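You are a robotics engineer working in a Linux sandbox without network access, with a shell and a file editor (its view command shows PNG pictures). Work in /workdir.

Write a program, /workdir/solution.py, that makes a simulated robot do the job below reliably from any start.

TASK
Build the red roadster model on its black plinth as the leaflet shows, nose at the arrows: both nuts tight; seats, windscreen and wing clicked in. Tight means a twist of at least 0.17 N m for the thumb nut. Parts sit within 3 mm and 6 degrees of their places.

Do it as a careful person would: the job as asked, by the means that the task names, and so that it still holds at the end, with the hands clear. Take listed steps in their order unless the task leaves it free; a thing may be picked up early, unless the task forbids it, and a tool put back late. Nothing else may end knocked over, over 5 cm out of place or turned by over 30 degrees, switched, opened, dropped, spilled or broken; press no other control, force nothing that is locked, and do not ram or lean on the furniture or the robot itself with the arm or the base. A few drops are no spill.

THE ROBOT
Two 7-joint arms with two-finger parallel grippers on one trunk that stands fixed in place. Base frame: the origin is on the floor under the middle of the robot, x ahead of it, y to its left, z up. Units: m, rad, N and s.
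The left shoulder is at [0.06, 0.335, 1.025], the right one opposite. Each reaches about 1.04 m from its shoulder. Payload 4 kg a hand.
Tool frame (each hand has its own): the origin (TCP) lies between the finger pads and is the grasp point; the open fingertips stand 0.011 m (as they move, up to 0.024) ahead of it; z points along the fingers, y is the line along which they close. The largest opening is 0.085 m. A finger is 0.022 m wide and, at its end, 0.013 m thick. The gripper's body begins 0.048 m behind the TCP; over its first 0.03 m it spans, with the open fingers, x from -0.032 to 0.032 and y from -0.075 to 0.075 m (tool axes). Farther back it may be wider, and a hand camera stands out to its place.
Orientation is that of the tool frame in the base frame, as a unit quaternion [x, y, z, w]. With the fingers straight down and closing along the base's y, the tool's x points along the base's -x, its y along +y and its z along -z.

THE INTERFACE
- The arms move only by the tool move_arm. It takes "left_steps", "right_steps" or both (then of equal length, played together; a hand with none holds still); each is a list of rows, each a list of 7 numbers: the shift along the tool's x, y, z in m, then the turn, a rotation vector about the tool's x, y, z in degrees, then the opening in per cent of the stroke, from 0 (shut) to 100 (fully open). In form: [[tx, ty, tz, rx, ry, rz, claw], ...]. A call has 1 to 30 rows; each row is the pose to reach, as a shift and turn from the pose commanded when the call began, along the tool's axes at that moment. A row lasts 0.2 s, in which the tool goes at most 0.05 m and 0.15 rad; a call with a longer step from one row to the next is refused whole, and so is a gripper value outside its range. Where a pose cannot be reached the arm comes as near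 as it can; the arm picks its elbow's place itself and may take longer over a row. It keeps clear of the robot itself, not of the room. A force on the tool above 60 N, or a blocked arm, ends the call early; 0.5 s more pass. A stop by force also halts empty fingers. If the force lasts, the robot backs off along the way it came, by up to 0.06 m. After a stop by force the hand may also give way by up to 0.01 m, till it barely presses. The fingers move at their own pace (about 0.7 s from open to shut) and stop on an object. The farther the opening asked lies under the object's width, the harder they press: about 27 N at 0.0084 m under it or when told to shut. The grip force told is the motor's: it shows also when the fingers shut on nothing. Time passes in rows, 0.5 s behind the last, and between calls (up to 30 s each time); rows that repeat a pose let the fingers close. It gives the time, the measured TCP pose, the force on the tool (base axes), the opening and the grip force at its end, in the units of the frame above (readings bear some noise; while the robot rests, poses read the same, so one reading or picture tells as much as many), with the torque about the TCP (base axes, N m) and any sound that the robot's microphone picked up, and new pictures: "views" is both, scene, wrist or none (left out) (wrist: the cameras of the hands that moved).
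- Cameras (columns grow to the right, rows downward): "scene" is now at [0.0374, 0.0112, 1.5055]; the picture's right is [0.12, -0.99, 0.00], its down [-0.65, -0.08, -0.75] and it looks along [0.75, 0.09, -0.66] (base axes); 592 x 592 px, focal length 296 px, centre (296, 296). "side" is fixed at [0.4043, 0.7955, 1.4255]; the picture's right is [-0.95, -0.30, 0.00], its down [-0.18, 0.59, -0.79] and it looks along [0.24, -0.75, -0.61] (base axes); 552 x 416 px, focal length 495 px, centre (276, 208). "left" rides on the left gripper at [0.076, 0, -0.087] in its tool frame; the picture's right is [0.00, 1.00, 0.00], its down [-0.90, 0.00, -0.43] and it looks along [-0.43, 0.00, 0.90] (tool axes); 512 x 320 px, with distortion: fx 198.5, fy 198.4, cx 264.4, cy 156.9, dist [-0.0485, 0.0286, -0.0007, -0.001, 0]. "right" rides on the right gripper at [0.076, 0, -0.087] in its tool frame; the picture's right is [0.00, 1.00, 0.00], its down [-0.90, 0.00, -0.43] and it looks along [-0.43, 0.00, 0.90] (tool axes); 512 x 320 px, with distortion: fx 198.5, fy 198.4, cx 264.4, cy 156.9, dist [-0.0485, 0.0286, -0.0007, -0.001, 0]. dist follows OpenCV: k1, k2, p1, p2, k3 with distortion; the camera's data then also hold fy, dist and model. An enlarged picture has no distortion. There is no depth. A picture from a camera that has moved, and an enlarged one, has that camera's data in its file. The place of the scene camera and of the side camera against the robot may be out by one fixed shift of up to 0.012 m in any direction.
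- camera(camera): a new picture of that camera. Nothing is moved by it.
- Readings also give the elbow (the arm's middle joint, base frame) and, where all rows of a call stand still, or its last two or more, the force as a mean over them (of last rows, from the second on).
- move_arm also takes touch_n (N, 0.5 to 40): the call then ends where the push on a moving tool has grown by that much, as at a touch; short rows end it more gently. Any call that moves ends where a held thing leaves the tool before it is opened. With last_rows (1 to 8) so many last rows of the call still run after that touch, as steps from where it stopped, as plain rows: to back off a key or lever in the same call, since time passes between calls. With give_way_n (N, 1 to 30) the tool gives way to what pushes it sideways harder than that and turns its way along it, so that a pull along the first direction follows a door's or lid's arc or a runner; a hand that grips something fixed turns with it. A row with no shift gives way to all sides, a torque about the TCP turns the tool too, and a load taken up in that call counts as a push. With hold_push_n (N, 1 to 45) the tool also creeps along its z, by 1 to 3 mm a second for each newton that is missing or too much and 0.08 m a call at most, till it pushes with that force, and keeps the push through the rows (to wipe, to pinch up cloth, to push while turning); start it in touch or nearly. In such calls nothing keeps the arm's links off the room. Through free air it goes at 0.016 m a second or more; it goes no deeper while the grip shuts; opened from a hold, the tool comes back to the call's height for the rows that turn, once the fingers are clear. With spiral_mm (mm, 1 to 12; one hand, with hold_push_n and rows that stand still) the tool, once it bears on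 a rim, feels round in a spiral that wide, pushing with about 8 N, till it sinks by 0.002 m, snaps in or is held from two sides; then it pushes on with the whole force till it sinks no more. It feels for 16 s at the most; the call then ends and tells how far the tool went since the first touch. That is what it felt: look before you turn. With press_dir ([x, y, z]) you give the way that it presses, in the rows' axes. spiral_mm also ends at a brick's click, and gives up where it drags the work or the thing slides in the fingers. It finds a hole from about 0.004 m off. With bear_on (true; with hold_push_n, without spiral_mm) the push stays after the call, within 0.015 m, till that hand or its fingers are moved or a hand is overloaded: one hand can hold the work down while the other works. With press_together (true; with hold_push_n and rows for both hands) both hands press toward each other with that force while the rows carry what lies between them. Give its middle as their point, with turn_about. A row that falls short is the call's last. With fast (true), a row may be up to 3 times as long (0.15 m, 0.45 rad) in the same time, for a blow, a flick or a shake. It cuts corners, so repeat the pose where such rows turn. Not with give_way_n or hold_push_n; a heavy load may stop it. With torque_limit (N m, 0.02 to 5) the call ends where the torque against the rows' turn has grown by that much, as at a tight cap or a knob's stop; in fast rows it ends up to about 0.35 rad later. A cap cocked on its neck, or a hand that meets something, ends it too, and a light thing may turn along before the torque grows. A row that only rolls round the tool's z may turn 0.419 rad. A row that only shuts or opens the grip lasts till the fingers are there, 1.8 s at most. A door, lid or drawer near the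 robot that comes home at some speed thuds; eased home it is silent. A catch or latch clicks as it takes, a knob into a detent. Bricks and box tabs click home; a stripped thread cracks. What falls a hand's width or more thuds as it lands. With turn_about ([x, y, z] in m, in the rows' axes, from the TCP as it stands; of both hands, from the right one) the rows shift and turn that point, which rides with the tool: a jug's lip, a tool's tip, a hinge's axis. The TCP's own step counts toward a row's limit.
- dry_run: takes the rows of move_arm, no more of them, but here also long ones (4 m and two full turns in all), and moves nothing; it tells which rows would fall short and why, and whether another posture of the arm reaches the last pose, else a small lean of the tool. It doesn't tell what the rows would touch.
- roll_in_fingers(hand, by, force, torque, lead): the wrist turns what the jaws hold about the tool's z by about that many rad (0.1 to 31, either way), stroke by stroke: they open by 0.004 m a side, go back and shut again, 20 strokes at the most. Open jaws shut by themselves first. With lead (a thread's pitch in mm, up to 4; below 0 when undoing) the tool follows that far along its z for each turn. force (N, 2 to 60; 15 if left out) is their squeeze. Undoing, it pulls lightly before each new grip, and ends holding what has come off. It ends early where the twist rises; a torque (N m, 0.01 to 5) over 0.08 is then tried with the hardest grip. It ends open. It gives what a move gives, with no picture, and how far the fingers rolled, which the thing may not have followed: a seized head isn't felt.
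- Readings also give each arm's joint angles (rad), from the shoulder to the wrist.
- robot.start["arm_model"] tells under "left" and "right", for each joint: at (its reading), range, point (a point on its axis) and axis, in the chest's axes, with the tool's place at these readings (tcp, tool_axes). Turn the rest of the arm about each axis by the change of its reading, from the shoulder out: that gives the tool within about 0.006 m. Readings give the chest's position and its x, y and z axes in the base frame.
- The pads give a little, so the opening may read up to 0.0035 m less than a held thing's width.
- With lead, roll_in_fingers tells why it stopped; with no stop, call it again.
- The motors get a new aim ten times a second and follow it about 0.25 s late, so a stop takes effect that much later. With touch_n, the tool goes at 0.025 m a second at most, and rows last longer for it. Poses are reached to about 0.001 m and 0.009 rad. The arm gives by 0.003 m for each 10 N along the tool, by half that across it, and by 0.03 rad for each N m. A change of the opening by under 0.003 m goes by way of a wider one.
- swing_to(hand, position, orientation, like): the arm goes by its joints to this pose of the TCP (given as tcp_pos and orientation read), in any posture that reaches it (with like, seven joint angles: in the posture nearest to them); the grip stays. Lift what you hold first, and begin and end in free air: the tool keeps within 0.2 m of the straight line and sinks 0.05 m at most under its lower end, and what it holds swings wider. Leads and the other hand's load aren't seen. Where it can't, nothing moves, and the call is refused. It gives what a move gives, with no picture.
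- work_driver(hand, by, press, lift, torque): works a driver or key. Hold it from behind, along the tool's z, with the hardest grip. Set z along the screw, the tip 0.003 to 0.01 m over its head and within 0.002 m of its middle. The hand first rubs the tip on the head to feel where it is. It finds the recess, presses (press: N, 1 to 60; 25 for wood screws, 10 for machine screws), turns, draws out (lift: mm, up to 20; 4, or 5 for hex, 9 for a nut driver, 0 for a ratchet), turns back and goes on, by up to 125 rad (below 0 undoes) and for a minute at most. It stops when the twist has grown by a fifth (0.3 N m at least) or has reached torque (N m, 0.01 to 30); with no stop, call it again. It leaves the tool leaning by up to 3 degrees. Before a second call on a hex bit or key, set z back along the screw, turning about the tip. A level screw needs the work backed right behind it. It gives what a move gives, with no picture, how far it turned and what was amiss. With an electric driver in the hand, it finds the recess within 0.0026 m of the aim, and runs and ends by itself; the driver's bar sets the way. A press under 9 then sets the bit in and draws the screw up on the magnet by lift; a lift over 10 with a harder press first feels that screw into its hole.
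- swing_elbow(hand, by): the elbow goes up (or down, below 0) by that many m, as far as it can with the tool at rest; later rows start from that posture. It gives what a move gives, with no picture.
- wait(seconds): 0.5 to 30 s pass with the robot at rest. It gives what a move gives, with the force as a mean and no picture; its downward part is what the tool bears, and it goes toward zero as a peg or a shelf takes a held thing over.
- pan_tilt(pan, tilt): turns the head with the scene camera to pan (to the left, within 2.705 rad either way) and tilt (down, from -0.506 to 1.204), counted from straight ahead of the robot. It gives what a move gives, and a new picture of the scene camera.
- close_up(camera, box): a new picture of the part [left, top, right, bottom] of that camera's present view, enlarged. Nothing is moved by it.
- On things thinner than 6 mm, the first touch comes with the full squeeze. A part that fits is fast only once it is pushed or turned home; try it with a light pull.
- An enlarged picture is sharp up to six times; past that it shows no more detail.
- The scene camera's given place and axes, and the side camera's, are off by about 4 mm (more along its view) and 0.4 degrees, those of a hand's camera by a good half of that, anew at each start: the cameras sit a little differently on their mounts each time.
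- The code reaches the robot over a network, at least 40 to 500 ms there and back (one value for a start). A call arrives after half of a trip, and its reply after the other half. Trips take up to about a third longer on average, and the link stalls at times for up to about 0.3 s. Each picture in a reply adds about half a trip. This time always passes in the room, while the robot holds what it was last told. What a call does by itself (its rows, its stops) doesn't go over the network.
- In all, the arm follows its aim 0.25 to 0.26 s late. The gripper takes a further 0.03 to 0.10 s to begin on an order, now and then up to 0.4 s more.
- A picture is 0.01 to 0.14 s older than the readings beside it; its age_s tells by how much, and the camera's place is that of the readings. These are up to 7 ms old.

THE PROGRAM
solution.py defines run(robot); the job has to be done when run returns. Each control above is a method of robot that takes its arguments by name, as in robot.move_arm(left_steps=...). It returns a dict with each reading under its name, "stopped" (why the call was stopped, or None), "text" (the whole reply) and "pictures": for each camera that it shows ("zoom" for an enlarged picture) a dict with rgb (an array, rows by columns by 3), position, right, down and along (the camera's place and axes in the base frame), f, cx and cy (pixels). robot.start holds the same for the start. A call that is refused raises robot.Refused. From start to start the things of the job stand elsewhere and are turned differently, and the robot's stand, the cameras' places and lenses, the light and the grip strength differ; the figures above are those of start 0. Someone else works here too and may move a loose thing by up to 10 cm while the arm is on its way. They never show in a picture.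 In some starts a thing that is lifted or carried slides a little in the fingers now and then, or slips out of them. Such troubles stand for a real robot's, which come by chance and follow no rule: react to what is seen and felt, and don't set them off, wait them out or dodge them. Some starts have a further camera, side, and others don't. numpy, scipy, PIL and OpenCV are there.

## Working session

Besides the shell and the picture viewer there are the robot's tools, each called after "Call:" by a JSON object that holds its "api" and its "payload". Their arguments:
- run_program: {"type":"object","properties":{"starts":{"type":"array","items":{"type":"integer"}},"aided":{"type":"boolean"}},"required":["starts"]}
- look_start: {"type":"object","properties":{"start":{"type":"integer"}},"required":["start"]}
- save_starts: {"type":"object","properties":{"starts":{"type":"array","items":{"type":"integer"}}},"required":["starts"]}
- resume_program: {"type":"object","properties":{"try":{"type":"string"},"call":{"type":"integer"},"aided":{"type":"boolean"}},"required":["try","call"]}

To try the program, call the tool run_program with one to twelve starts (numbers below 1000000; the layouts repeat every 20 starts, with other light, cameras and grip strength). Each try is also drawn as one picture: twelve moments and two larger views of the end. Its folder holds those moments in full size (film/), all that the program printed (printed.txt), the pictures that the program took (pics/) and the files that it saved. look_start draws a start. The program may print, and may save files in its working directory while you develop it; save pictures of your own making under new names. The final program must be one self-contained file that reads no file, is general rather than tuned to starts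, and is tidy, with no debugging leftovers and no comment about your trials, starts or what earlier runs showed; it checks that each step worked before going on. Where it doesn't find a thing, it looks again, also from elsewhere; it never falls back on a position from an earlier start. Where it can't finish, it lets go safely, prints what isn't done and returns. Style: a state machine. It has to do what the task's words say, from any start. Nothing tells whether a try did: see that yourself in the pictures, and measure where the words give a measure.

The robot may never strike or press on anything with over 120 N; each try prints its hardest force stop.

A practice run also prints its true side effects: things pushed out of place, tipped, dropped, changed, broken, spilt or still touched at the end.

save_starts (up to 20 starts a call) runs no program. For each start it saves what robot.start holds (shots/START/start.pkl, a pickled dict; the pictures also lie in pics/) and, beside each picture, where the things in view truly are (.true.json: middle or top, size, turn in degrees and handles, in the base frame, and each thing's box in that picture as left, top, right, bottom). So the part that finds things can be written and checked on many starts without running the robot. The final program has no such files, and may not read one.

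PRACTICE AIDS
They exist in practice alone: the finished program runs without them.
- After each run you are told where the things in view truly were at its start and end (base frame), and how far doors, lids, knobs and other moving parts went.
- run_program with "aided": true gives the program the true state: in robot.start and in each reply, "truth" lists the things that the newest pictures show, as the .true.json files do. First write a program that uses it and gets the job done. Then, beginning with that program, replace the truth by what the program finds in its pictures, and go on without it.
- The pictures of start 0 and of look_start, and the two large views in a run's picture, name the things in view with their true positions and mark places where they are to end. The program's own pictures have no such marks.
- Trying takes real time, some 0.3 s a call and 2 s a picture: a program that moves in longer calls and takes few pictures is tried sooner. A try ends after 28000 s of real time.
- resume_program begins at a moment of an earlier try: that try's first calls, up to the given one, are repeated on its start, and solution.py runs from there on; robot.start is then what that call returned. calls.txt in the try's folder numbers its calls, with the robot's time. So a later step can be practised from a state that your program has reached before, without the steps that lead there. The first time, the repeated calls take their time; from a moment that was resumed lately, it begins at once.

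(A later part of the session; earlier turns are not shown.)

```bash
cd /workdir; cat src/h_eyes.py
```

```text
# ---------------------------------------------------------------------------------------------
# Looking
# ---------------------------------------------------------------------------------------------

def overhead_vantages(arm, point):
    """Poses from which an arm's camera looks steeply down on a point."""
    for twist, tilt in itertools.product(range(-120, 121, 20), range(-40, 41, 10)):
        yaw = heading(point - arm.shoulder) + twist
        yield arm.vantage(point, yaw, tilt, 250, yaw)


def side_vantages(arm, point):
    """Poses from which an arm's camera looks across at a point, from that arm's side."""
    for swing, tilt, distance in itertools.product(range(-60, 61, 15), (62, 48), (310, 345, 380)):
        bearing = arm.side * 90 + swing
        tools = [arm.vantage(point, bearing, tilt, distance, bearing + way * skew, -way * 0.65)
                 for way in (1, -1) for skew in (90, 60)]
        yield from sorted(filter(arm.reaches, tools), key=arm.strain)[:1]


def mean_score(bodies):
    return sum(body.score * body.count for body in bodies) / (sum(body.count for body in bodies) + 1)


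class Surveyor:
    """Takes the cameras where they see well, and keeps what is known of the things up to date."""

    def __init__(self, work):
        self.work = work

    def view(self, camera, points, detail):
        """A view of some points that knows what may stand in its way."""
        view = camera.look(points, detail)
        view.screens = self.work.things()
        for arm in self.work.arms:
            view.screens += arm.hand()[:1 if arm.camera is camera else 2]
        return view

    def look(self, camera, part, margin, *also):
        """A view of where a part is expected, and also of some other poses of it."""
        corners = [carry(pose, part.shape.around(margin)) for pose in (part.pose, *also)]
        return self.view(camera, np.vstack(corners), 2.6 if part.shape.size.max() < 200 else 1.9)

    def look_over(self, camera, low, high, detail):
        """A view of the space between two corners, with its colours sorted out."""
        view = self.view(camera, list(itertools.product(*zip(low, high))), detail)
        spots, room = self.work.spots()
        view.colours = colours(view, spots[room > 12])
        return view

    def find_plinth(self):
        """Turns the head about until it sees the plinth; the arrows tell where the nose goes."""
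        plinth, head = self.work.plinth, self.work.head
        for tilt, pan in itertools.product((45, 25), (0, 40, -40)):
            for guess in dark_slabs(head.turn_to(pan, tilt), *plinth.shape.size[:2]):
                views, fits = [head.camera.look(carry(guess, plinth.shape.around(30)), 1.7)], []
                for pose in (guess, guess @ turn(z=180)):
                    for reach in (10, 4, 2):
                        fit = fit_near(plinth.shape, views, pose, (9, 9, 9, 0, 0, 2), pose, reach)
                        pose = fit.pose
                    fits.append(fit)
                best = best_fit(fits)
                if best.worth > LOOKS_RIGHT:
                    return plinth.put(best.pose)
        raise Setback("the plinth is nowhere to be seen")

    def calibrate_hands(self):
        """Looks at the plinth from several sides with each hand, to learn how its camera sits."""
        work, plinth, views = self.work, self.work.plinth, []
        mounts, fit = [arm.camera.mount for arm in work.arms], Body(plinth.shape, plinth.pose)
        for arm in work.arms:
            work.park(work.other(arm))
            ends = sorted(carry(plinth.pose, [(80, 0, 0), (-80, 0, 0)]),
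                          key=lambda end: np.linalg.norm(end - arm.shoulder))
            for end, twist, tilt in ((0, -100, 32), (1, -30, -15), (0, 40, 8), (1, 110, 32)):
                yaw = heading(ends[end] - arm.shoulder) + arm.side * twist
                poses = (arm.vantage(ends[end], yaw, less, 255, yaw) for less in range(tilt, -60, -4))
                pose = next(filter(arm.reaches, poses), None)
                if pose is None:
                    continue
                work.travel(arm, pose)
                corners = carry(plinth.pose, plinth.shape.around(12 if views else 30))
                views.append(self.view(arm.camera, corners, 1.7))
                if len(views) == 1:
                    fit = fit_around(plinth.shape, views, plinth.pose, (5, 5, 5, 0, 0, 2),
                                     plinth.pose, (26, 26, 16, 0, 0, 2))
                else:
                    slack = Slack(10, 10, 10, 0, 0, 2)
                    fit = Body(plinth.shape, plinth.pose, (slack, plinth.pose))
                    for reach in (7, 2):
                        align([fit], views, [slack, *mounts], reach)
                plinth.put(fit.pose)
        if fit.worth < LOOKS_RIGHT:
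            raise Setback("the hands' cameras don't make out the plinth")

    def calibrate_head(self):
        """Sets the head's camera by the plinth as the hands saw it, and finds the board."""
        work, plinth, camera = self.work, self.work.plinth, self.work.head.camera
        view = self.look(camera, plinth, 30)
        found = fit_around(plinth.shape, [view], plinth.pose, (9, 9, 9, 0, 0, 1), plinth.pose,
                           (26, 26, 0, 0, 0, 0))
        camera.mount.x = as_step(inverse(view.start) @ plinth.pose @ inverse(found.pose) @ view.pose)
        for reach in (4, 2):
            align([Body(plinth.shape, plinth.pose)], [view], [camera.mount], reach)
        surroundings = carry(plinth.pose, plinth.shape.around((400, 400, 0)))
        work.outline = board_outline(camera.look(surroundings, 0.8), plinth)

    def take_stock(self):
        """Checks with the head that the loose parts lie as known, and looks for the missing."""
        work = self.work
        for arm in work.arms:
            work.park(arm)
        low, high = work.outline.min(axis=0), work.outline.max(axis=0)
        view = self.look_over(work.head.camera, low - (30, 30, 0), high + (30, 30, 60), 1.6)
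        for part in work.parts:
            if part.known and not part.fitted:
                fit = self.measure_lying(part, [view], 3)
                if fit.count > 60 and fit.score < (0.3 if part.kind.stand else LOOKS_RIGHT):
                    part.forget()
        while True:
            missing = [part for part in work.parts if not part.known]
            kinds = dict.fromkeys(part.kind for part in missing)
            view.screens = work.things(*kinds)
            for kind, fit in find_upright(kinds, view, low, high):
                part = next((part for part in missing if part.kind is kind and not part.known), None)
                if part and not crowded(fit.shape, fit.pose, view, 3):
                    part.put(fit.pose @ kind.rest)
                    if kind.stand:
                        work.stands.setdefault(kind, fit.pose)
                    view.screens.append((fit.shape, fit.pose))
            if not any(part.known for part in missing):
                return

    def likely_places(self, part):
        """Where a missing part may lie: as the head finds it, as last seen, or at an odd blot."""
        work = self.work
        self.take_stock()
        places = [part.centre] if part.known else []
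        places += [] if part.last_seen is None else [part.last_seen]
        part.forget()
        yield from places
        for arm in work.arms:
            work.park(arm)
        low, high = work.outline.min(axis=0) - (60, 400, 0), work.outline.max(axis=0) + (40, 400, 0)
        view = self.look_over(work.head.camera, low, high, 1.0)
        shape = part.shape if part.kind in work.stands else part.kind.laid_out
        odd = grown(unexplained(view, shape, 1.0), 4).astype(np.uint8)
        _, _, sizes, middles = cv2.connectedComponentsWithStats(odd)
        shares = sizes[:, 2:4].max(axis=1) / part.shape.size.max()
        odd = view.on_level(middles[(shares > 0.5) & (shares < 2.2)], work.board + 10)
        odd = odd[np.all((odd >= low)[:, :2] & (odd <= high)[:, :2], axis=1)]
        origin = places[-1] if places else work.plinth.centre
        yield from odd[np.argsort(np.linalg.norm(odd - origin, axis=1))[:5]]

    def look_for(self, part, place):
        """Looks round a place from two sides, and tells whether the part is there."""
        work, views, eye = self.work, [], None
        point = np.r_[place[:2], work.board + 20]
        arm = min(work.arms, key=lambda arm: np.linalg.norm(point - arm.shoulder))
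        low, high = point - (70, 70, 30), point + (70, 70, 70)
        rim = np.array([0.5, 0.5, 0]) * part.shape.size.max()
        work.park(work.other(arm))
        while len(views) < 2 and self.step_aside(arm, point, eye):
            views.append(self.look_over(arm.camera, low - rim, high + rim, 2.2))
            eye = arm.camera.pose[:3, 3]
        if not views:
            return False
        fit = self.measure_seated(part, views, part.target)
        if fit.worth < 0.65:
            fit = best_fit([fit, find_anyhow(part.kind, views, low, high)])
        if fit.worth > LOOKS_RIGHT:
            part.put(part.kind.righted(fit.pose))
            part.seen = fit.seen
        return part.known

    def step_aside(self, arm, point, eye):
        """Takes a camera to where it sees a point well apart from another eye, if there is room."""
        def gain(place):
            spread = 0 if eye is None else np.linalg.norm(bend(place - point, eye - point))
            hidden = any(shape.hides(carry(inverse(at), [point]), carry(inverse(at), place))
                         for shape, at in self.work.things())
            return min(spread / 45, 1) - hidden - np.linalg.norm(bend(place - point, UP)) / 200

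        return self.take_best(arm, overhead_vantages(arm, point), gain)

    def witness(self, arm, part, pose, eye, *vantages):
        """Takes a camera to where it adds most to what another eye tells of a part at a pose."""
        screens = self.work.things(part) + self.work.other(arm).hand()
        point = carry(pose, part.shape.centre)
        known = part.shape.information(pose, eye, screens[:-1]) + 0.2 * np.eye(6)

        def gain(place):
            return np.linalg.slogdet(known + part.shape.information(pose, place, screens))[1] / 2

        return self.take_best(arm, [tool for some in vantages for tool in some(arm, point)], gain)

    def take_best(self, arm, tools, gain):
        """Goes to that pose, of those clear of everything, where the camera's place gains most."""
        work, choices = self.work, []
        points = np.vstack([fingers_shape(FULLY_OPEN).hull, palm_shape().skin])
        for tool in filter(arm.reaches, tools):
            hand = carry(tool, points)
            gaps = (shape.gap(carry(inverse(at), hand)).min() for shape, at in work.other(arm).hand())
            if hand[:, 2].min() > work.board + 75 and all(gap > 65 for gap in gaps):
                choices.append((arm.strain(tool) / 2 - gain((tool @ arm.camera.eye)[:3, 3]), tool))
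        for _, tool in sorted(choices, key=lambda choice: choice[0]):
            if work.room(tool, FULLY_OPEN, work.things()) > 5:
                work.travel(arm, tool)
                return True
        return False

    def measure_lying(self, part, views, leeway, swing=0):
        """Fits a part within some mm of where it is expected, or swung round from there."""
        pivot = shift(*part.centre) @ turn(z=heading(part.pose[:3, 0]))
        pose = pivot @ turn(z=swing) @ inverse(pivot) @ part.pose
        yaw = 0 if part.thread else min(np.degrees(2 * leeway / part.shape.size.max()), 20)
        lean = 6 if part.kind.stand else 0
        return fit_around(part.shape, views, pose, (3, 3, 0.4, 0.4, 0.4 + lean / 2, yaw), pivot,
                          (leeway, leeway, 0, 0, lean, yaw))

    def locate(self, part, views):
        """Measures a part where it lies, and those of its neighbours that show as well."""
        swings = (0, 180) if part.kind.turns == 1 else (0,)
        fit = best_fit(self.measure_lying(part, views, 12, swing) for swing in swings)
        if fit.worth < LOOKS_RIGHT:
            part.forget()
            raise Setback("it isn't where it was")
        part.put(fit.pose)
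        for other in self.work.parts:
            if other.known and other.base is None and other is not part:
                pivot = shift(*other.centre)
                fit = fit_near(other.shape, views, other.pose, (1, 1, 0.1, 0, 0, 0.5), pivot)
                if fit.count > 150 and fit.score > 0.65:
                    other.put(fit.pose)

    def measure_held(self, part, views):
        """Fits a part that may have slid or turned in the fingers."""
        arm = part.base
        pivot = arm.pose @ shift(z=fingertip(arm.opening) - 8)
        fit = fit_around(part.shape, views, part.pose, (3, 0.5, 3, 0.8, 4, 0.8), pivot,
                         (15, 0, 15, 0, 14, 0))
        if fit.worth < LOOKS_RIGHT - 0.05:
            raise Setback("it can't be made out in the fingers")
        return fit

    def measure_seated(self, part, views, pose):
        """Fits a part that should rest on the car in about some pose."""
        return fit_around(part.shape, views, pose, (2, 2, 3, 2, 2, 2),
                          pose @ shift(*part.shape.centre), (3, 3, 8, 0, 0, 0), 1.09)

    def measure_car(self, part, views, fit):
        """Fits the car and, against it, a part that is on its way there."""
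        plinth = self.work.plinth
        bodies = self.fit_car(views, part, fit)
        if mean_score(bodies.values()) < 0.4:
            shifted = fit_around(plinth.shape, views, plinth.pose, (3, 3, 0.3, 0, 0, 1),
                                 plinth.pose, (25, 25, 0, 0, 0, 4))
            if shifted.worth > LOOKS_RIGHT:
                plinth.put(shifted.pose)
            bodies = self.fit_car(views, part, fit)
        if mean_score(bodies.values()) < 0.3:
            raise Setback("the car isn't where it was")
        for each, body in bodies.items():
            each.put(body.pose, each.host)
        part.put(fit.pose, part.base)
        part.seen = fit.seen
        return bodies

    def fit_car(self, views, part=None, *fits):
        """Fits the plinth and all that is on it but for some part, along with some other fits."""
        bodies, slacks = {}, [slack for fit in fits for slack, _ in fit.joints]
        for each in (self.work.plinth, *self.work.parts):
            if each.host is None:
                slack, start, joints = Slack(1, 1, 0.3, 0.03, 0.03, 0.3), each.pose, []
            elif each.fitted and each is not part and each.host in bodies:
                slack = Slack(0.3, 0.3, 0.3, 0.15, 0.15, 0.3)
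                start, joints = bodies[each.host].start @ each.seat, bodies[each.host].joints
            else:
                continue
            bodies[each] = Body(each.shape, start, (slack, start), *joints)
            slacks.append(slack)
        for view in views:
            slacks.append(Slack(0.35, 0.35, 0.35, 0, 0, 0))
            view.joints.append((slacks[-1], shift()))
        align([*fits, *bodies.values()], views, slacks, 2.0)
        return bodies

    def look_round_car(self):
        """Looks at the whole car with each hand in turn, and names the parts that aren't there."""
        work, views, eye, gone = self.work, [], None, []
        corners = carry(work.plinth.pose @ shift(z=25), work.plinth.shape.around((0, 0, 30)))
        for arm in work.arms:
            work.park(work.other(arm))
            if self.step_aside(arm, work.plinth.centre + 100 * UP, eye):
                views.append(self.view(arm.camera, corners, 2.2))
                eye = arm.camera.pose[:3, 3]
        for part, body in self.fit_car(views).items():
            if part.host in gone or (part.host and body.count > 100 and body.score < 0.2):
                gone.append(part)
        return gone
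```

```bash
cd /workdir; cat src/i_job.py
```

```text
# ---------------------------------------------------------------------------------------------
# The job
# ---------------------------------------------------------------------------------------------

NUT_TORQUE = 0.25
MOST_SETBACKS = 8
SEATED_WITHIN = 2.4

State = enum.Enum("State", "SURVEY CHOOSE SEARCH APPROACH PICK BRING PASS_ON INSERT CLICK RELEASE "
                           "CHECK SCREW REFASTEN INSPECT RECOVER GIVE_UP DONE")


class Job:
    """The state machine. Each state is a method that checks its step and names the next state."""

    def __init__(self, robot):
        self.work = Workplace(robot)
        self.plan, self.eyes = Planner(self.work), Surveyor(self.work)
        self.part, self.grasp, self.setbacks = self.work.plinth, None, collections.Counter()
        self.doubts = []

    def run(self):
        state = State.SURVEY
        while state is not State.DONE:
            try:
                state = getattr(self, state.name.lower())()
            except Setback as setback:
                print(f"{self.part.name}: {setback}")
                self.setbacks[self.part] += 1
                if self.setbacks[self.part] > MOST_SETBACKS + 3:
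                    break
                tired = self.setbacks[self.part] > MOST_SETBACKS
                state = State.GIVE_UP if tired else State.RECOVER
        undone = [part.name for part in self.work.parts if not part.fitted] + self.doubts
        print("Not done: " + ", ".join(undone) if undone else "The roadster is built.")

    def survey(self):
        """Finds the plinth, sets the cameras by it, and finds the parts."""
        for arm in self.work.arms:
            self.work.park(arm)
        self.eyes.find_plinth()
        self.eyes.calibrate_hands()
        for arm in self.work.arms:
            self.work.park(arm)
        self.eyes.calibrate_head()
        self.eyes.take_stock()
        return State.CHOOSE

    def choose(self):
        """Takes the next part of the leaflet, and plans how to get it to its seat."""
        undone = [part for part in self.work.parts if not part.fitted]
        if not undone or self.catch_loose():
            return State.INSPECT
        part = self.part = undone[0]
        if not part.known:
            return State.SEARCH
        if self.at_home():
            part.put(part.pose, part.host)
            return State.CHOOSE
        if part.on_stud:
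            return State.SCREW
        self.grasp = self.plan.best_grasp(part)
        if self.grasp is None:
            part.forget()
            raise Setback("there is no room for the fingers")
        return State.APPROACH

    def search(self):
        if any(self.eyes.look_for(self.part, place) for place in self.eyes.likely_places(self.part)):
            return State.CHOOSE
        raise Setback("it is nowhere to be seen")

    def approach(self):
        """Brings the open hand near the part, and measures it from there."""
        work, part, grasp, arm = self.work, self.part, self.grasp, self.grasp.arm
        work.park(work.other(arm))
        if arm.cramped:
            work.park(arm)
        stand_off, before, views = work.stand_off(arm, part.pose @ grasp.entry), part.pose, []
        eye = (stand_off @ arm.camera.eye)[:3, 3]
        if part.kind.stand and self.eyes.witness(arm, part, part.pose, eye, overhead_vantages):
            views.append(self.eyes.look(arm.camera, part, 25))
        work.travel(arm, stand_off)
        self.eyes.locate(part, views + [self.eyes.look(arm.camera, part, 25)])
        if apart(before, part.pose)[1] > 30 or not self.plan.can_pick(part, grasp, 0.9):
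            raise Setback("it lies otherwise than planned")
        return State.PICK

    def pick(self):
        """Closes the fingers on the part, and lifts it or takes it from the other hand."""
        work, part, grasp, arm = self.work, self.part, self.grasp, self.grasp.arm
        giver, goal, width = part.base, part.pose @ grasp.entry, grasp.grip.width
        arm.aim = grasp.opening
        arm.move(goal @ shift(z=(inverse(goal) @ arm.order)[2, 3]), rest=4)
        if not arm.move(goal, pace=5, touch_n=6) and apart(arm.pose, goal)[0] > 1.5:
            arm.move(goal, rest=2, touch_n=6)
        if apart(arm.pose, goal)[0] > 3:
            raise Setback("the fingers don't get to it")
        if grasp.shallow:
            arm.move(shift(z=-4) @ arm.order, pace=0.5, touch_n=3)
        arm.set_fingers(0)
        if not max(width - 3, width / 2) < arm.opening < width + 4:
            raise Setback("the fingers don't hold it")
        arm.load, part.tight, work.link.snapped = width, False, False
        part.put(arm.pose @ grasp.hold, arm)
        if giver:
            work.let_go(giver)
        else:
            self.lift()
        return State.BRING

    def bring(self):
        """Carries the part over its seat, and measures it against the car with both cameras."""
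        work, part, arm = self.work, self.part, self.part.base
        if not self.can_seat():
            return State.PASS_ON
        work.park(work.other(arm))
        heights = np.arange(part.depth + 12, 120, 3)
        height = next((height for height in heights if all(
            clearance(part.shape, part.target @ shift(*part.berth, height), *thing) >= 10
            for thing in work.things(part))), heights[-1])
        work.travel(arm, self.over_seat(*part.berth, height + 4))
        self.eyes.witness(work.other(arm), part, part.pose, arm.camera.pose[:3, 3], side_vantages)
        self.measure_in_hand()
        return State.INSERT if self.can_seat() else State.PASS_ON

    def pass_on(self):
        """Holds the part out to the other hand, which can grip it as its seat needs."""
        work, part, giver = self.work, self.part, self.part.base
        taker = work.other(giver)
        work.park(taker)
        relay = self.plan.relay(part, [self.held()])
        if relay is None:
            work.put_down(part)
            raise Setback("the other hand can't take it over")
        _, grasp, meeting = relay
        work.travel(giver, meeting @ inverse(part.offset))
        self.eyes.witness(taker, part, part.pose, giver.camera.pose[:3, 3], side_vantages)
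        views = [self.eyes.look(arm.camera, part, 25) for arm in work.arms]
        work.park(taker)
        work.travel(taker, part.pose @ grasp.entry @ shift(z=-130))
        taker.move(work.stand_off(taker, part.pose @ grasp.entry), rest=2)
        views.append(self.eyes.look(taker.camera, part, 25))
        part.put(self.eyes.measure_held(part, views).pose, giver)
        if not self.plan.can_meet(part, self.held(), grasp, 0.3):
            raise Setback("it is held otherwise than planned")
        self.grasp = grasp
        return State.PICK

    def insert(self):
        """Lowers the part into its seat by touch, and feels round if it lands on a rim."""
        part, arm = self.part, self.part.base
        arm.move(self.over_seat(*part.berth, part.height))
        arm.move(self.over_seat(*part.berth, part.depth + 3),
                 self.over_seat(*part.bias, part.depth + 2.5), pace=4, touch_n=5)
        if not self.sink():
            arm.press(-UP, 12, rows=2, spiral_mm=3)
            self.sink()
        return State.CLICK if part.clicks else State.RELEASE

    def click(self):
        """Presses harder until the catch is heard to take, or holds against a light pull."""
        part, arm, link = self.part, self.part.base, self.work.link
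        for force in (13, 18):
            if not link.snapped:
                arm.press(-UP, force)
        if not link.snapped:
            if not arm.move(shift(z=12) @ arm.order, pace=0.5, touch_n=2.5) or part.height > 1.5:
                raise Setback("it doesn't click in")
            link.catches += 1
        arm.move(arm.pose)
        return State.RELEASE

    def release(self):
        """Makes sure that the part is in its seat, and lets go of it."""
        part, arm = self.part, self.part.base
        if not part.clicks:
            self.measure_in_hand()
            if part.off_seat(part.thread) > SEATED_WITHIN:
                raise Setback("it hasn't gone into its seat")
        part.put(part.pose)
        part.tight = part.clicks
        self.work.let_go(arm)
        return State.CHECK

    def check(self):
        """Looks whether the part has stayed in its seat."""
        part = self.part
        views = [self.eyes.look(arm.camera, part, 20) for arm in self.work.arms]
        fit = self.eyes.measure_seated(part, views, part.pose)
        if fit.worth < LOOKS_RIGHT - 0.05:
            part.forget()
            raise Setback("it isn't seen in its seat")
        self.eyes.measure_car(part, views, fit)
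        if part.on_stud and not part.tight:
            return State.SCREW
        if not self.at_home():
            part.tight = False
            raise Setback("it isn't in its seat")
        return State.CHOOSE

    def screw(self):
        """Runs a nut down its stud until the wrist feels the torque."""
        work, part, arm = self.work, self.part, self.grasp.arm
        grip, rolled = part.kind.grips[0], 0.0
        goal = part.target @ shift(z=part.height) @ grip.tool(0, 0, -1.0)
        goal = tool_pose(goal[:3, 3], attitude(goal)[0], attitude(arm.order)[1])
        arm.aim = grip.width + grip.play
        work.travel(arm, goal @ shift(z=-30))
        if arm.move(goal, pace=5, touch_n=6):
            raise Setback("the fingers don't get round it")
        while not part.tight and rolled < 2 * np.pi * (part.thread + 2.5):
            reply = work.link.call("roll_in_fingers", hand=arm.name, by=25, force=15,
                                   torque=NUT_TORQUE, lead=1.0)
            arm.recount()
            rolled += max(reply["fingers rolled"], 3)
            part.tight = "rose to the torque" in reply["text"]
        part.put(part.target @ shift(z=max(part.height + arm.pose[2, 3] - goal[2, 3], 0)))
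        work.let_go(arm)
        if not part.tight:
            raise Setback("it doesn't get tight")
        return State.CHECK

    def refasten(self):
        """Presses with the fingertips on each part that has a catch, until the loose one clicks."""
        work = self.work
        for part in reversed(self.fastened()):
            if self.catch_loose():
                grasp = cheapest(self.plan.fitting_grasps(part))[0]
                arm, goal = grasp.arm, part.pose @ grasp.entry
                work.park(work.other(arm))
                arm.aim = 0.0
                work.travel(arm, goal @ shift(z=-42))
                arm.move(goal, pace=2, touch_n=7)
                work.let_go(arm)
        if self.catch_loose():
            work.link.catches = len(self.fastened())
            self.doubts.append("a catch that was heard to come loose")
        return State.CHOOSE

    def inspect(self):
        """Looks whether all is still on the car; if it is all fast too, takes the hands away."""
        gone = self.eyes.look_round_car()
        for part in reversed(gone):
            part.forget()
        if gone:
            self.part = gone[0]
            raise Setback("it is no longer on the car")
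        if self.catch_loose():
            return State.REFASTEN
        for arm in self.work.arms:
            self.work.park(arm)
        return State.DONE

    def recover(self):
        """Gets the hands clear, and goes on from what is still held or known."""
        work, part = self.work, self.part
        if part is work.plinth:
            return State.SURVEY
        for arm in work.arms:
            if arm.aim < FULLY_OPEN and not (part.base is arm and arm.holding):
                if part.base in (arm, None):
                    part.forget()
                work.let_go(arm)
        if part.base in work.arms and part.clicks and work.link.snapped:
            return State.RELEASE
        if part.base in work.arms:
            self.lift()
            if self.setbacks[part] % 4:
                return State.BRING
            work.put_down(part)
        return State.CHOOSE

    def give_up(self):
        if self.part.base in self.work.arms and self.part.base.holding:
            self.lift()
            self.work.put_down(self.part)
        for arm in self.work.arms:
            if arm.aim < FULLY_OPEN:
                self.work.let_go(arm)
            self.work.park(arm)
        return State.DONE

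    def held(self):
        """The grasp as it is now."""
        arm = self.part.base
        return Grasp(arm, replace(self.grasp.grip, width=arm.opening), self.part.offset)

    def can_seat(self):
        return self.plan.can_seat(self.part, self.held(), margin=-1.5)

    def over_seat(self, x, y, z):
        """The tool's pose that takes the held part to some place over its seat."""
        return self.part.target @ shift(x, y, z) @ inverse(self.part.offset)

    def measure_in_hand(self):
        part = self.part
        views = [self.eyes.look(arm.camera, part, 20, part.target) for arm in self.work.arms]
        self.eyes.measure_car(part, views, self.eyes.measure_held(part, views))

    def lift(self):
        """Draws the held part gently off whatever it rests on."""
        part, arm = self.part, self.part.base
        way = part.pose[:3, 2] if part.pose[2, 2] > 0.98 else UP
        seated = np.linalg.norm((part.pose - part.target)[:2, 3]) < 8
        rise = max(25, seated * (part.depth + 5 - part.height))
        if arm.move(shift(*rise * way) @ arm.order, pace=4, touch_n=20):
            raise Setback("it is caught on something")

    def sink(self):
        """Lowers the held part as long as it gives way, and tells whether it has got home."""
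        part, arm, before = self.part, self.part.base, np.inf
        while part.thread + 0.7 < part.height < before - 0.5:
            before = part.height
            arm.move(self.over_seat(*part.bias, -2.5), pace=1 if part.depth < 20 else 1.5, touch_n=5)
        if part.height > part.depth + 2:
            raise Setback("it lands on something above its seat")
        if not part.thread and not self.work.link.snapped:
            arm.press(-UP, 8)
        return part.height < part.thread + 1.5

    def fastened(self):
        return [part for part in self.work.parts if part.clicks and part.fitted]

    def catch_loose(self):
        return self.work.link.catches < len(self.fastened())

    def at_home(self):
        """Whether the part in hand or in mind is in its seat, and fast there if it should be."""
        part = self.part
        if part.clicks:
            return part.tight and part.off_seat() < 2 * SEATED_WITHIN
        return part.off_seat() < SEATED_WITHIN and (part.tight or not part.thread)


def run(robot):
    Job(robot).run()
```

```bash
cd /workdir; cat src/g_work.py; cat dev/log.py dev/tail.py dev/prov.py dev/build.py
```

```text
# ---------------------------------------------------------------------------------------------
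# The workplace
# ---------------------------------------------------------------------------------------------

LOOKS_RIGHT = 0.5


@dataclass(eq=False)
class Grasp:
    """A way for an arm to take a part; `hold` is then the part's pose in the tool frame.

    `likeness` turns the part, as it is known, into the one of its like poses that this counts
    from. `margin` is the room left round the hand, and a shallow grasp must feel for the floor.
    """
    arm: Arm
    grip: Grip
    hold: np.ndarray
    cost: float = 0.0
    cant: float = 0.0
    margin: float = 0.3
    shallow: bool = False
    likeness: np.ndarray = field(default_factory=shift)

    @property
    def entry(self):
        """The tool's pose on the part as the fingers close."""
        pivot = shift(z=fingertip(self.grip.width) - self.grip.pivot)
        return self.likeness @ inverse(self.hold) @ pivot @ turn(x=self.cant) @ inverse(pivot)

    @property
    def opening(self):
        return min(self.grip.width + self.grip.play * (1 + abs(self.cant) / 22), FULLY_OPEN)


def cheapest(grasps):
    return sorted(grasps, key=lambda grasp: grasp.cost)


class Workplace:
    """What is known of the things on the board, and of the room that they leave."""

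    def __init__(self, robot):
        self.link = Link(robot)
        self.arms, self.head = [Arm(self.link, name) for name in ("left", "right")], Head(self.link)
        self.plinth, self.parts = roadster()
        self.stands, self.outline = {}, None

    @property
    def board(self):
        """The height of the board."""
        return (self.plinth.pose @ inverse(self.plinth.kind.rest))[2, 3]

    def other(self, arm):
        return self.arms[arm is self.arms[0]]

    def things(self, *but):
        """The shapes and poses of all known things, but for some parts or kinds' stands."""
        known = [(part.shape, part.pose) for part in (self.plinth, *self.parts)
                 if part.known and part not in but]
        return known + [(kind.stand, pose) for kind, pose in self.stands.items() if kind not in but]

    def ceiling(self):
        """The height of the highest thing that no hand holds."""
        held = [part for part in self.parts if part.base in self.arms]
        return max(carry(pose, shape.hull)[:, 2].max() for shape, pose in self.things(*held))

    def spots(self):
        """Points all over the board, and how much room there is round each."""
        corner, sides = self.outline[0], self.outline[[1, 3]] - self.outline[0]
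        runs = np.array(list(itertools.product(np.linspace(0.02, 0.98, 45), repeat=2)))
        spots = corner + runs @ sides
        inward = ((0.5 - abs(runs - 0.5)) * np.linalg.norm(sides, axis=1)).min(axis=1)
        gaps = [shape.gap(carry(inverse(pose), spots + 10 * UP)) for shape, pose in self.things()]
        return spots, np.min([inward, *gaps], axis=0)

    def floor(self, part):
        """The height of the board, or of the table where a part has fallen on that."""
        beside = cv2.pointPolygonTest(self.outline[:, :2].astype(np.float32), part.centre[:2], True)
        return carry(part.pose, part.shape.hull)[:, 2].min() if beside < -15 else self.board

    def room(self, tool, opening, things, floor=None):
        """How far a hand at some pose is from the floor and from some things."""
        least = np.inf
        for shape, margin in ((fingers_shape(round(opening)), 0), (palm_shape(), 4)):
            gaps = [clearance(shape, tool, *thing) for thing in things]
            gaps.append(carry(tool, shape.hull)[:, 2].min() - (floor or self.board))
            least = min(least, min(gaps) - margin)
        return least

    def way_free(self, tool, opening, things, floor=None, margin=0.3):
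        """Whether a hand can come to a pose along its fingers."""
        return all(self.room(tool @ shift(z=-back), opening, things, floor) > margin + back / 15
                   for back in (0, 4, 8, 14, 22, 32))

    def stand_off(self, arm, tool):
        """The nearest pose behind a tool's from which the open hand can look on."""
        poses = [tool @ shift(z=-back) for back in (55, 70, 85, 100)]
        things = self.things() + self.other(arm).hand()
        return next((pose for pose in poses if self.room(pose, FULLY_OPEN, things) > 3), poses[-1])

    def travel(self, arm, goal):
        """Goes up, across above everything, and down to a goal."""
        load = [carry(part.offset, part.shape.hull) for part in self.parts if part.base is arm]
        points = np.vstack([fingers_shape(round(arm.opening)).hull, palm_shape().hull, *load])
        hanging = min((points @ pose[2, :3]).min() for pose in arm.path([goal], 40))
        level = self.ceiling() + 18 - hanging
        above = [shift(z=max(level - pose[2, 3], 0)) @ pose for pose in (arm.order, goal)]
        arm.move(*above, goal, pace=25 if load else 40, rest=2)

    def park(self, arm):
        """Takes an arm to the side, out of the way of the other and of the head's view."""
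        goal = tool_pose(arm.shoulder + (400, arm.side * 130, 0), (0, 0, 0), -arm.side * 80)
        if apart(arm.pose, goal)[0] > 20:
            arm.move(shift(z=max(goal[2, 3] - 75 - arm.pose[2, 3], 0)) @ arm.order, goal)
        arm.easy = arm.easy or list(arm.reading("joint angles"))
        if arm.cramped:
            arm.uncramp(goal)

    def let_go(self, arm):
        """Opens a hand a little, draws it back along its fingers, and then opens it wide."""
        arm.load = 0.0
        arm.set_fingers(max(arm.opening + 4.5, arm.aim))
        clear = self.stand_off(arm, arm.order)
        if arm.move(arm.order @ shift(z=-35), pace=5, touch_n=8):
            raise Setback("the fingers catch on something")
        arm.move(clear)
        arm.set_fingers(FULLY_OPEN)

    def put_down(self, part):
        """Sets what a hand holds down where the board is barest."""
        arm, (spots, room) = part.base, self.spots()
        self.park(self.other(arm))
        low = np.vstack([carry(part.pose, part.shape.hull),
                         *(carry(pose, shape.hull) for shape, pose in arm.hand())])[:, 2].min()
        goals = (shift(*(spot - (*part.centre[:2], low))) @ arm.order
                 for spot in spots[np.argsort(abs(spots[:, 1] - arm.shoulder[1]) / 12 - room)])
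        goal = next(filter(arm.reaches, goals), None)
        if goal is None:
            raise Setback("there is nowhere to put it down")
        self.travel(arm, shift(z=60) @ goal)
        arm.move(shift(z=-5) @ goal, pace=4, touch_n=4)
        part.forget()
        self.let_go(arm)


class Planner:
    """Finds grasps for which there is room, both where a part lies and at its seat."""

    def __init__(self, work):
        self.work = work

    def fitting_grasps(self, part):
        """The ways to hold a part in which an arm reaches its seat, with room or without."""
        rolls = (0,) if part.thread else (0, 5, 10, 15, 20, 26, 35, 45, 55)
        for (rank, grip), roll, flip, likeness, arm in itertools.product(
                enumerate(part.kind.grips), {*rolls, *(-roll for roll in rolls)}, (0, 180),
                part.kind.likenesses, self.work.arms):
            raised = -11 * np.sin(np.radians(abs(roll))) * grip.tool(0, 0)[:3, 2]
            tool = likeness @ shift(*raised) @ grip.tool(roll, flip)
            if arm.reaches(part.target @ tool):
                cost = 0.3 * rank + abs(roll) / 25 + 2 * arm.strain(part.target @ tool)
                yield Grasp(arm, grip, inverse(tool), cost)

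    def spare_grasps(self, part):
        """The ways to pick up a part, however it lies, with room or without."""
        floor = self.work.floor(part)
        for grip, roll, flip, likeness in itertools.product(
                part.kind.spares + part.kind.grips, range(0, 360, 15), (0, 180),
                part.kind.likenesses):
            lean = np.linalg.norm(attitude(part.pose @ likeness @ grip.tool(roll, flip))[0])
            for deeper, arm in itertools.product((8, 4, 1, -1.5) * int(lean < 50), self.work.arms):
                tool = likeness @ grip.tool(roll, flip, deeper)
                gap = self.work.room(part.pose @ tool, grip.width, [], floor)
                if (deeper > 3 or gap < 3.5) and arm.reaches(part.pose @ tool):
                    cost = lean / 30 - deeper / 8 + arm.strain(part.pose @ tool)
                    yield Grasp(arm, grip, inverse(tool), cost, shallow=deeper < 3)

    def can_pick(self, part, grasp, allowance=0.0):
        work, tool, floor = self.work, part.pose @ grasp.entry, self.work.floor(part)
        margin = grasp.margin - allowance
        return (work.room(tool, grasp.grip.width, work.things(part), floor) > margin - 0.3
                and work.way_free(tool, grasp.opening, work.things(), floor, margin))

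    def can_seat(self, part, grasp, margin=0.3):
        tool = part.target @ inverse(grasp.hold)
        return grasp.arm.reaches(tool) and self.work.way_free(
            tool, grasp.grip.width + 6, self.work.things(part), margin=margin)

    def can_meet(self, part, first, second, margin=1.5):
        """Whether the second hand can come to a part and the first go, without their touching."""
        aloft = shift(z=self.work.board + 1000)
        giver, taker = aloft @ inverse(first.hold), aloft @ second.entry
        for tool, opening, still, width in ((taker, second.opening, giver, first.grip.width),
                                            (giver, first.grip.width + 6, taker, second.grip.width)):
            hand = [(fingers_shape(round(width)), still), (palm_shape(), still)]
            if not self.work.way_free(tool, opening, hand, margin=margin):
                return False
        return self.work.way_free(taker, second.opening, [(part.shape, aloft)], margin=margin - 1.5)

    def best_grasp(self, part):
        """One hand is best; two are better than one that must brush past something."""
        return (self.direct_grasp(part, 0.3) or self.direct_grasp(part, -0.7)
                or self.first_of_two(part) or self.direct_grasp(part, -2.0))

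    def direct_grasp(self, part, margin):
        """The easiest grasp by which one hand takes a part from where it lies to its seat."""
        choices = []
        for grasp, likeness in itertools.product(self.fitting_grasps(part), part.kind.likenesses):
            arm, grip = grasp.arm, grasp.grip
            turned = part.kind.turns == 2 and (part.pose @ likeness)[:3, 0] @ part.target[:3, 0] < 0
            for cant in {*grip.cants, *(-cant for cant in grip.cants)}:
                choice = replace(grasp, cant=cant, likeness=likeness, margin=margin)
                pick = part.pose @ choice.entry
                if pick[2, 2] < -0.45 and arm.reaches(pick):
                    choice.cost += (abs(cant) / 5 + 3 * turned + arm.strain(pick)
                                    + abs(pick[1, 3] - arm.shoulder[1]) / 1000)
                    narrow = replace(choice, grip=replace(grip, play=5.0), cost=choice.cost + 2)
                    choices += [choice, narrow] if grip.play > 6 else [choice]
        return next((grasp for grasp in cheapest(choices)
                     if self.can_pick(part, grasp) and self.can_seat(part, grasp)), None)

    def relay(self, part, firsts):
        """Of some grasps, the first that the other hand can relieve; how, and at what pose."""
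        seconds = [replace(grasp, likeness=likeness)
                   for grasp in cheapest(self.fitting_grasps(part)) if self.can_seat(part, grasp)
                   for likeness in part.kind.likenesses]
        for first in itertools.islice(firsts, 60):
            for second in seconds:
                if second.arm is not first.arm and self.can_meet(part, first, second):
                    meeting = self.meeting(first, second)
                    if meeting is not None:
                        return first, second, meeting
        return None

    def first_of_two(self, part):
        """A grasp that picks a part up for the other hand to take it over."""
        firsts = (grasp for grasp in cheapest(self.spare_grasps(part)) if self.can_pick(part, grasp))
        relay = self.relay(part, firsts)
        return relay and relay[0]

    def meeting(self, first, second):
        """The pose of a part at which two hands, each from its own side, hold it most easily."""
        work, choices = self.work, []
        tools = {first.arm: inverse(first.hold), second.arm: second.entry}
        left, right = (carry(tools[arm], (0, 0, -WRIST_TO_TCP)) for arm in work.arms)
        level = turn(*bend(left - right, Y)) @ shift(*-second.entry[:3, 3])
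        ahead = np.mean([arm.shoulder for arm in work.arms], axis=0) + (560, 0, 0)
        for aside, swing, roll in itertools.product((170, -170, 0), (0, 30, -30), range(0, 360, 15)):
            spot = shift(ahead[0], ahead[1] + aside, work.ceiling() + 110)
            pose = spot @ turn(z=swing) @ turn(y=roll) @ level
            hands = [(arm, pose @ tool) for arm, tool in tools.items()]
            if all(tool[2, 2] < 0.1 and arm.reaches(tool) for arm, tool in hands):
                choices.append((sum(arm.strain(tool) + tool[2, 2] for arm, tool in hands), pose))
        return min(choices, key=lambda choice: choice[0])[1] if choices else None
# ---- development only: logging
import pickle, time, sys, os
np.set_printoptions(precision=2, suppress=True, linewidth=200)
DEV = dict(n=0, calls=0, tag='', t0=time.time())
def overlay(view, items, name):
    im = np.ascontiguousarray(np.clip(view.rgb, 0, 255).astype(np.uint8))
    for k, (shape, pose) in enumerate(items):
        e = view.edges(shape, pose)
        if not len(e.index): continue
        for p, r in zip(view.project(carry(pose, e.points)), e.rim):
            cv2.circle(im, tuple(int(round(a * 16)) for a in p), 8, ((0, 255, 0) if r else (0, 200, 255)) if k == 0 else (255, 0, 255), -1, cv2.LINE_AA, 4)
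    cv2.imwrite(name + '.jpg', im[..., ::-1])
def shape_name(s):
    for k, v in DEV.get('shapes', {}).items():
        if v is s: return k
    return 'palm' if s is palm_shape() else float(2 * np.abs(s.solids[0].points[:, 1]).min())
def dump_view(view, name, **extra):
    pickle.dump(dict(png=cv2.imencode('.png', np.clip(view.rgb, 0, 255).astype(np.uint8))[1], given=view.start, mount=step(view.joints[0][0].x),
                     f=view.f, centre=view.centre, screens=[(shape_name(s), p) for s, p in view.screens], **extra), open(name + '.pkl', 'wb'))
_call = Link.call
def _logged(self, control, **k):
    r = _call(self, control, **k); DEV['calls'] += 1; DEV['time'] = r.get('time_s', 0)
    if control not in ('close_up', 'camera', 'pan_tilt'):
        side = k.get('hand') or ('left' if 'left_steps' in k else 'right')
        odd = [l for l in r['text'].splitlines() if not l.startswith(('left_', 'right_', 'chest', 'head', 'time_s', 'left joints', 'right joints'))]
        odd = [l.replace("the force on the tool changed by as much as was asked; the commanded pose now lies on the row's line, as far along as the tool got", 'TOUCH') for l in odd]
        opts = ' '.join('%s=%s' % (a, b) for a, b in k.items() if not a.endswith('_steps') and a not in ('hand', 'press_dir'))
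        F = np.array(r[side + '_contact_force']); job = DEV.get('job'); h = ''
        if job and job.part.base in job.work.arms and abs(job.part.height) < 30 and job.part.off_seat(job.part.height) < 10: h = 'gap %s' % as_step(inverse(job.part.target) @ job.part.pose)
        loud = odd or opts or np.linalg.norm(F) > 2.5
        print('   %s#%d %s %s' % (' ' if loud else '.', DEV['calls'], side[0], opts), (1000 * np.array(r[side + '_tcp_pos'])).round(1), 'F', F, 'M', r[side + '_moment'], 'open %.1f' % (1000 * r[side + '_opening']), h, *odd, '' if loud and control != 'swing_to' and 'reach' not in r['text'] else 'J%s' % np.degrees(r[side + '_joint angles']).round().astype(int).tolist())
    return r
Link.call = _logged
def note(views, body, prior, pivot, others=(), **extra):
    DEV['n'] += 1; name = 'f%03d_%s' % (DEV['n'], DEV['tag'].replace(' ', '_'))
    for k, v in enumerate(views):
        if v.rgb.shape[1] > 1300 and getattr(v, 'dumped', None): continue
        overlay(v, [(body.shape, body.pose), *others], name + '_%d' % k)
        if not getattr(v, 'dumped', None): dump_view(v, name + '_%d' % k, pose=body.pose, prior=prior, pivot=pivot, shape=shape_name(body.shape), **extra); v.dumped = name
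    print('  %s %s %.2f/%d moved' % (name, shape_name(body.shape), body.score, body.count), as_step(inverse(pivot) @ body.pose @ inverse(prior) @ pivot))
_around = fit_around
def fit_around(shape, views, pose, spread, pivot, leeway, *gain):
    f = _around(shape, views, pose, spread, pivot, leeway, *gain)
    if leeway[0] != 3 or leeway[2] or f.score < 0.65: note(views, f, pose, pivot, spread=spread, leeway=leeway)
    return f
_anyhow = find_anyhow
def find_anyhow(kind, views, low, high):
    f = _anyhow(kind, views, low, high); note(views, f, shift(), shift(), low=low, high=high, anyhow=True); return f
_car = Surveyor.measure_car
def _measure_car(self, part, views, body):
    before, prior = self.work.plinth.pose, body.pose; bodies = _car(self, part, views, body)
    note(views, body, prior, prior, [(b.shape, b.pose) for b in bodies.values()])
    print('    car moved', as_step(inverse(before) @ self.work.plinth.pose)[:3], 'vs target', as_step(inverse(part.target) @ body.pose), 'off %.1f' % part.off_seat(part.height if part.base else 0),
          'mean %.2f' % mean_score(bodies.values()), 'low', ['%s %.2f/%d' % (p.name, b.score, b.count) for p, b in bodies.items() if b.count > 40 and b.score < 0.55])
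    return bodies
Surveyor.measure_car = _measure_car
_stock = Surveyor.take_stock
def _take_stock(self):
    before = {p: p.pose for p in self.work.parts if p.known}; _stock(self)
    print('  stock: missing', [p.name for p in self.work.parts if not p.known], 'changed', [(p.name, p.centre.round().tolist(), round(heading(p.pose[:3, 0]))) for p in self.work.parts if p.known and before and not p.fitted and (p not in before or apart(before[p], p.pose)[0] > 3)])
Surveyor.take_stock = _take_stock
def _state(name):
    method = getattr(Job, name)
    def logged(self):
        DEV['job'] = self; w = self.work
        if 'shapes' not in DEV:
            DEV['shapes'] = {p.kind.name: p.shape for p in (w.plinth, *w.parts)}
            DEV['shapes'].update({p.kind.name + ' stand': p.kind.stand for p in w.parts if p.kind.stand})
        if name != 'choose': print(' >', name, '#%d' % DEV['calls'], '%.0fs' % DEV.get('time', 0), '%.0fs real' % (time.time() - DEV['t0']))
        DEV['tag'] = self.part.name + '_' + name
        try: nxt = method(self)
        except Setback as e: DEV.setdefault('setbacks', []).append('%s/%s: %s' % (self.part.name, name, str(e)[:60])); raise
        if name == 'choose':
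            print('==', self.part.name, '->', nxt.name, '%.0fs real' % (time.time() - DEV['t0']))
            if nxt is State.APPROACH:
                g = self.grasp; print('   grasp', g.arm.name, 'cost %.2f' % g.cost, g.grip.at, 'play', g.grip.play, 'cant', g.cant, 'lean', attitude(self.part.pose @ g.entry)[0].round(), attitude(self.part.target @ inverse(g.hold))[0].round())
        if name == 'survey': print('   plinth', as_step(w.plinth.pose), [a.camera.mount.x for a in w.arms])
        return nxt
    setattr(Job, name, logged)
for _s in State:
    if _s is not State.DONE: _state(_s.name.lower())
_fitcar = Surveyor.fit_car
def _fit_car(self, views, part=None, *fits):
    bodies = _fitcar(self, views, part, *fits)
    if part is None:
        b = list(bodies.values()); note(views, b[0], b[0].start, b[0].start, [(x.shape, x.pose) for x in b[1:]])
        print('    whole car', ['%s %.2f/%d' % (p.name, b.score, b.count) for p, b in bodies.items()])
    elif mean_score(bodies.values()) < 0.45: print('    LOW car mean %.2f' % mean_score(bodies.values()))
    return bodies
Surveyor.fit_car = _fit_car
_best = Surveyor.take_best
def _take_best(self, arm, tools, gain):
    ok = _best(self, arm, tools, gain)
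    if not ok: print('    NO VANTAGE for', arm.name)
    return ok
Surveyor.take_best = _take_best
_run = run
def run(robot):
    import contextlib, traceback
    with open('log.txt', 'w', buffering=1) as f, contextlib.redirect_stdout(f):
        try: _run(robot)
        except Exception: traceback.print_exc(file=f)
    print(''.join(open('log.txt').readlines()[-1:])[-200:], DEV.get('setbacks', [])[:6], '%.0fs real' % (time.time() - DEV['t0']))
# ---- development only: exercises the recovery paths by letting parts fall and loosening catches
PROV = dict(drop=0.45, pop=0.34, cramp=0.03)
RNG = np.random.default_rng()
_travel = Workplace.travel
def _drop_travel(self, arm, goal):
    job = DEV.get('job'); done = DEV.setdefault('dropped', set())
    if job and job.part.base is arm and DEV['tag'].endswith('bring') and job.part not in done:
        done.add(job.part)
        if RNG.random() < PROV['drop']:
            play = arm.play
            def falling(poses, **options):
                arm.play = play
                k = int(RNG.integers(4, max(min(17, len(poses) - 3), 5))); start = arm.order; rows = []
                for i, q in enumerate(poses[:k + 2]):
                    six = as_step(inverse(start) @ q)
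                    rows.append([*map(float, six[:3] / 1000), *map(float, six[3:]), 0 if i < k - 1 else min(100, (arm.load + 7) / 0.85)])
                print('   DROP', job.part.name, 'row', k, 'of', len(poses), 'at', (poses[k] @ job.part.offset)[:3, 3].round())
                self.link.call('move_arm', **{arm.name + '_steps': rows}); arm.recount()
                arm.aim = arm.load + 7; load, arm.load = arm.load, 0; arm.play([arm.order] * 3); arm.set_fingers(0); arm.load = load
                if arm.holding: print('   STILL HELD')
                raise Setback('it has left the fingers')
            arm.play = falling
    if RNG.random() < PROV['cramp']: arm.cramped = True
    _travel(self, arm, goal)
Workplace.travel = _drop_travel
_choose = Job.choose
def _pop_choose(self):
    w = self.work; named = {p.name: p for p in w.parts}; done = DEV.setdefault('popped', set())
    for after, which in (('rear nut', 'left seat'), ('wing', 'windscreen'), ('roll hoop', 'wing')):
        if named[after].fitted and after not in done:
            done.add(after)
            if RNG.random() < PROV['pop']:
                p = named[which]; print('   POP', which)
                g = next(g for g in cheapest(self.plan.fitting_grasps(p)) if self.plan.can_seat(p, g)); arm = g.arm; goal = p.pose @ g.entry
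                w.park(w.other(arm)); arm.aim = g.grip.width + 5; w.travel(arm, goal @ shift(z=-45)); arm.move(goal, pace=5, touch_n=6); arm.set_fingers(0)
                before = w.link.catches
                for _ in range(10):
                    if w.link.catches >= before and arm.pose[2, 3] < goal[2, 3] + 4: arm.move(shift(z=1.5) @ arm.order, rest=2, touch_n=30)
                arm.move(arm.pose); w.let_go(arm); print('   POP done', w.link.catches - before)
    return _choose(self)
Job.choose = _pop_choose
"""python3 dev/build.py [tail files...]: concatenates src/* (and dev tails) into solution.py"""
import sys,glob,re
def source():
    s=''
    for f in sorted(glob.glob('/workdir/src/[a-z]_*')):
        t=open(f).read()
        if f.endswith('.tpl'): t=t.replace('$','')
        s+=t
    return s
if __name__=='__main__':
    s=source()
    for f in sys.argv[1:]: s+='\n\n'+open('/workdir/dev/'+f).read()
    compile(s,'solution.py','exec'); open('/workdir/solution.py','w').write(s); print(len(s.splitlines()),'lines')
```

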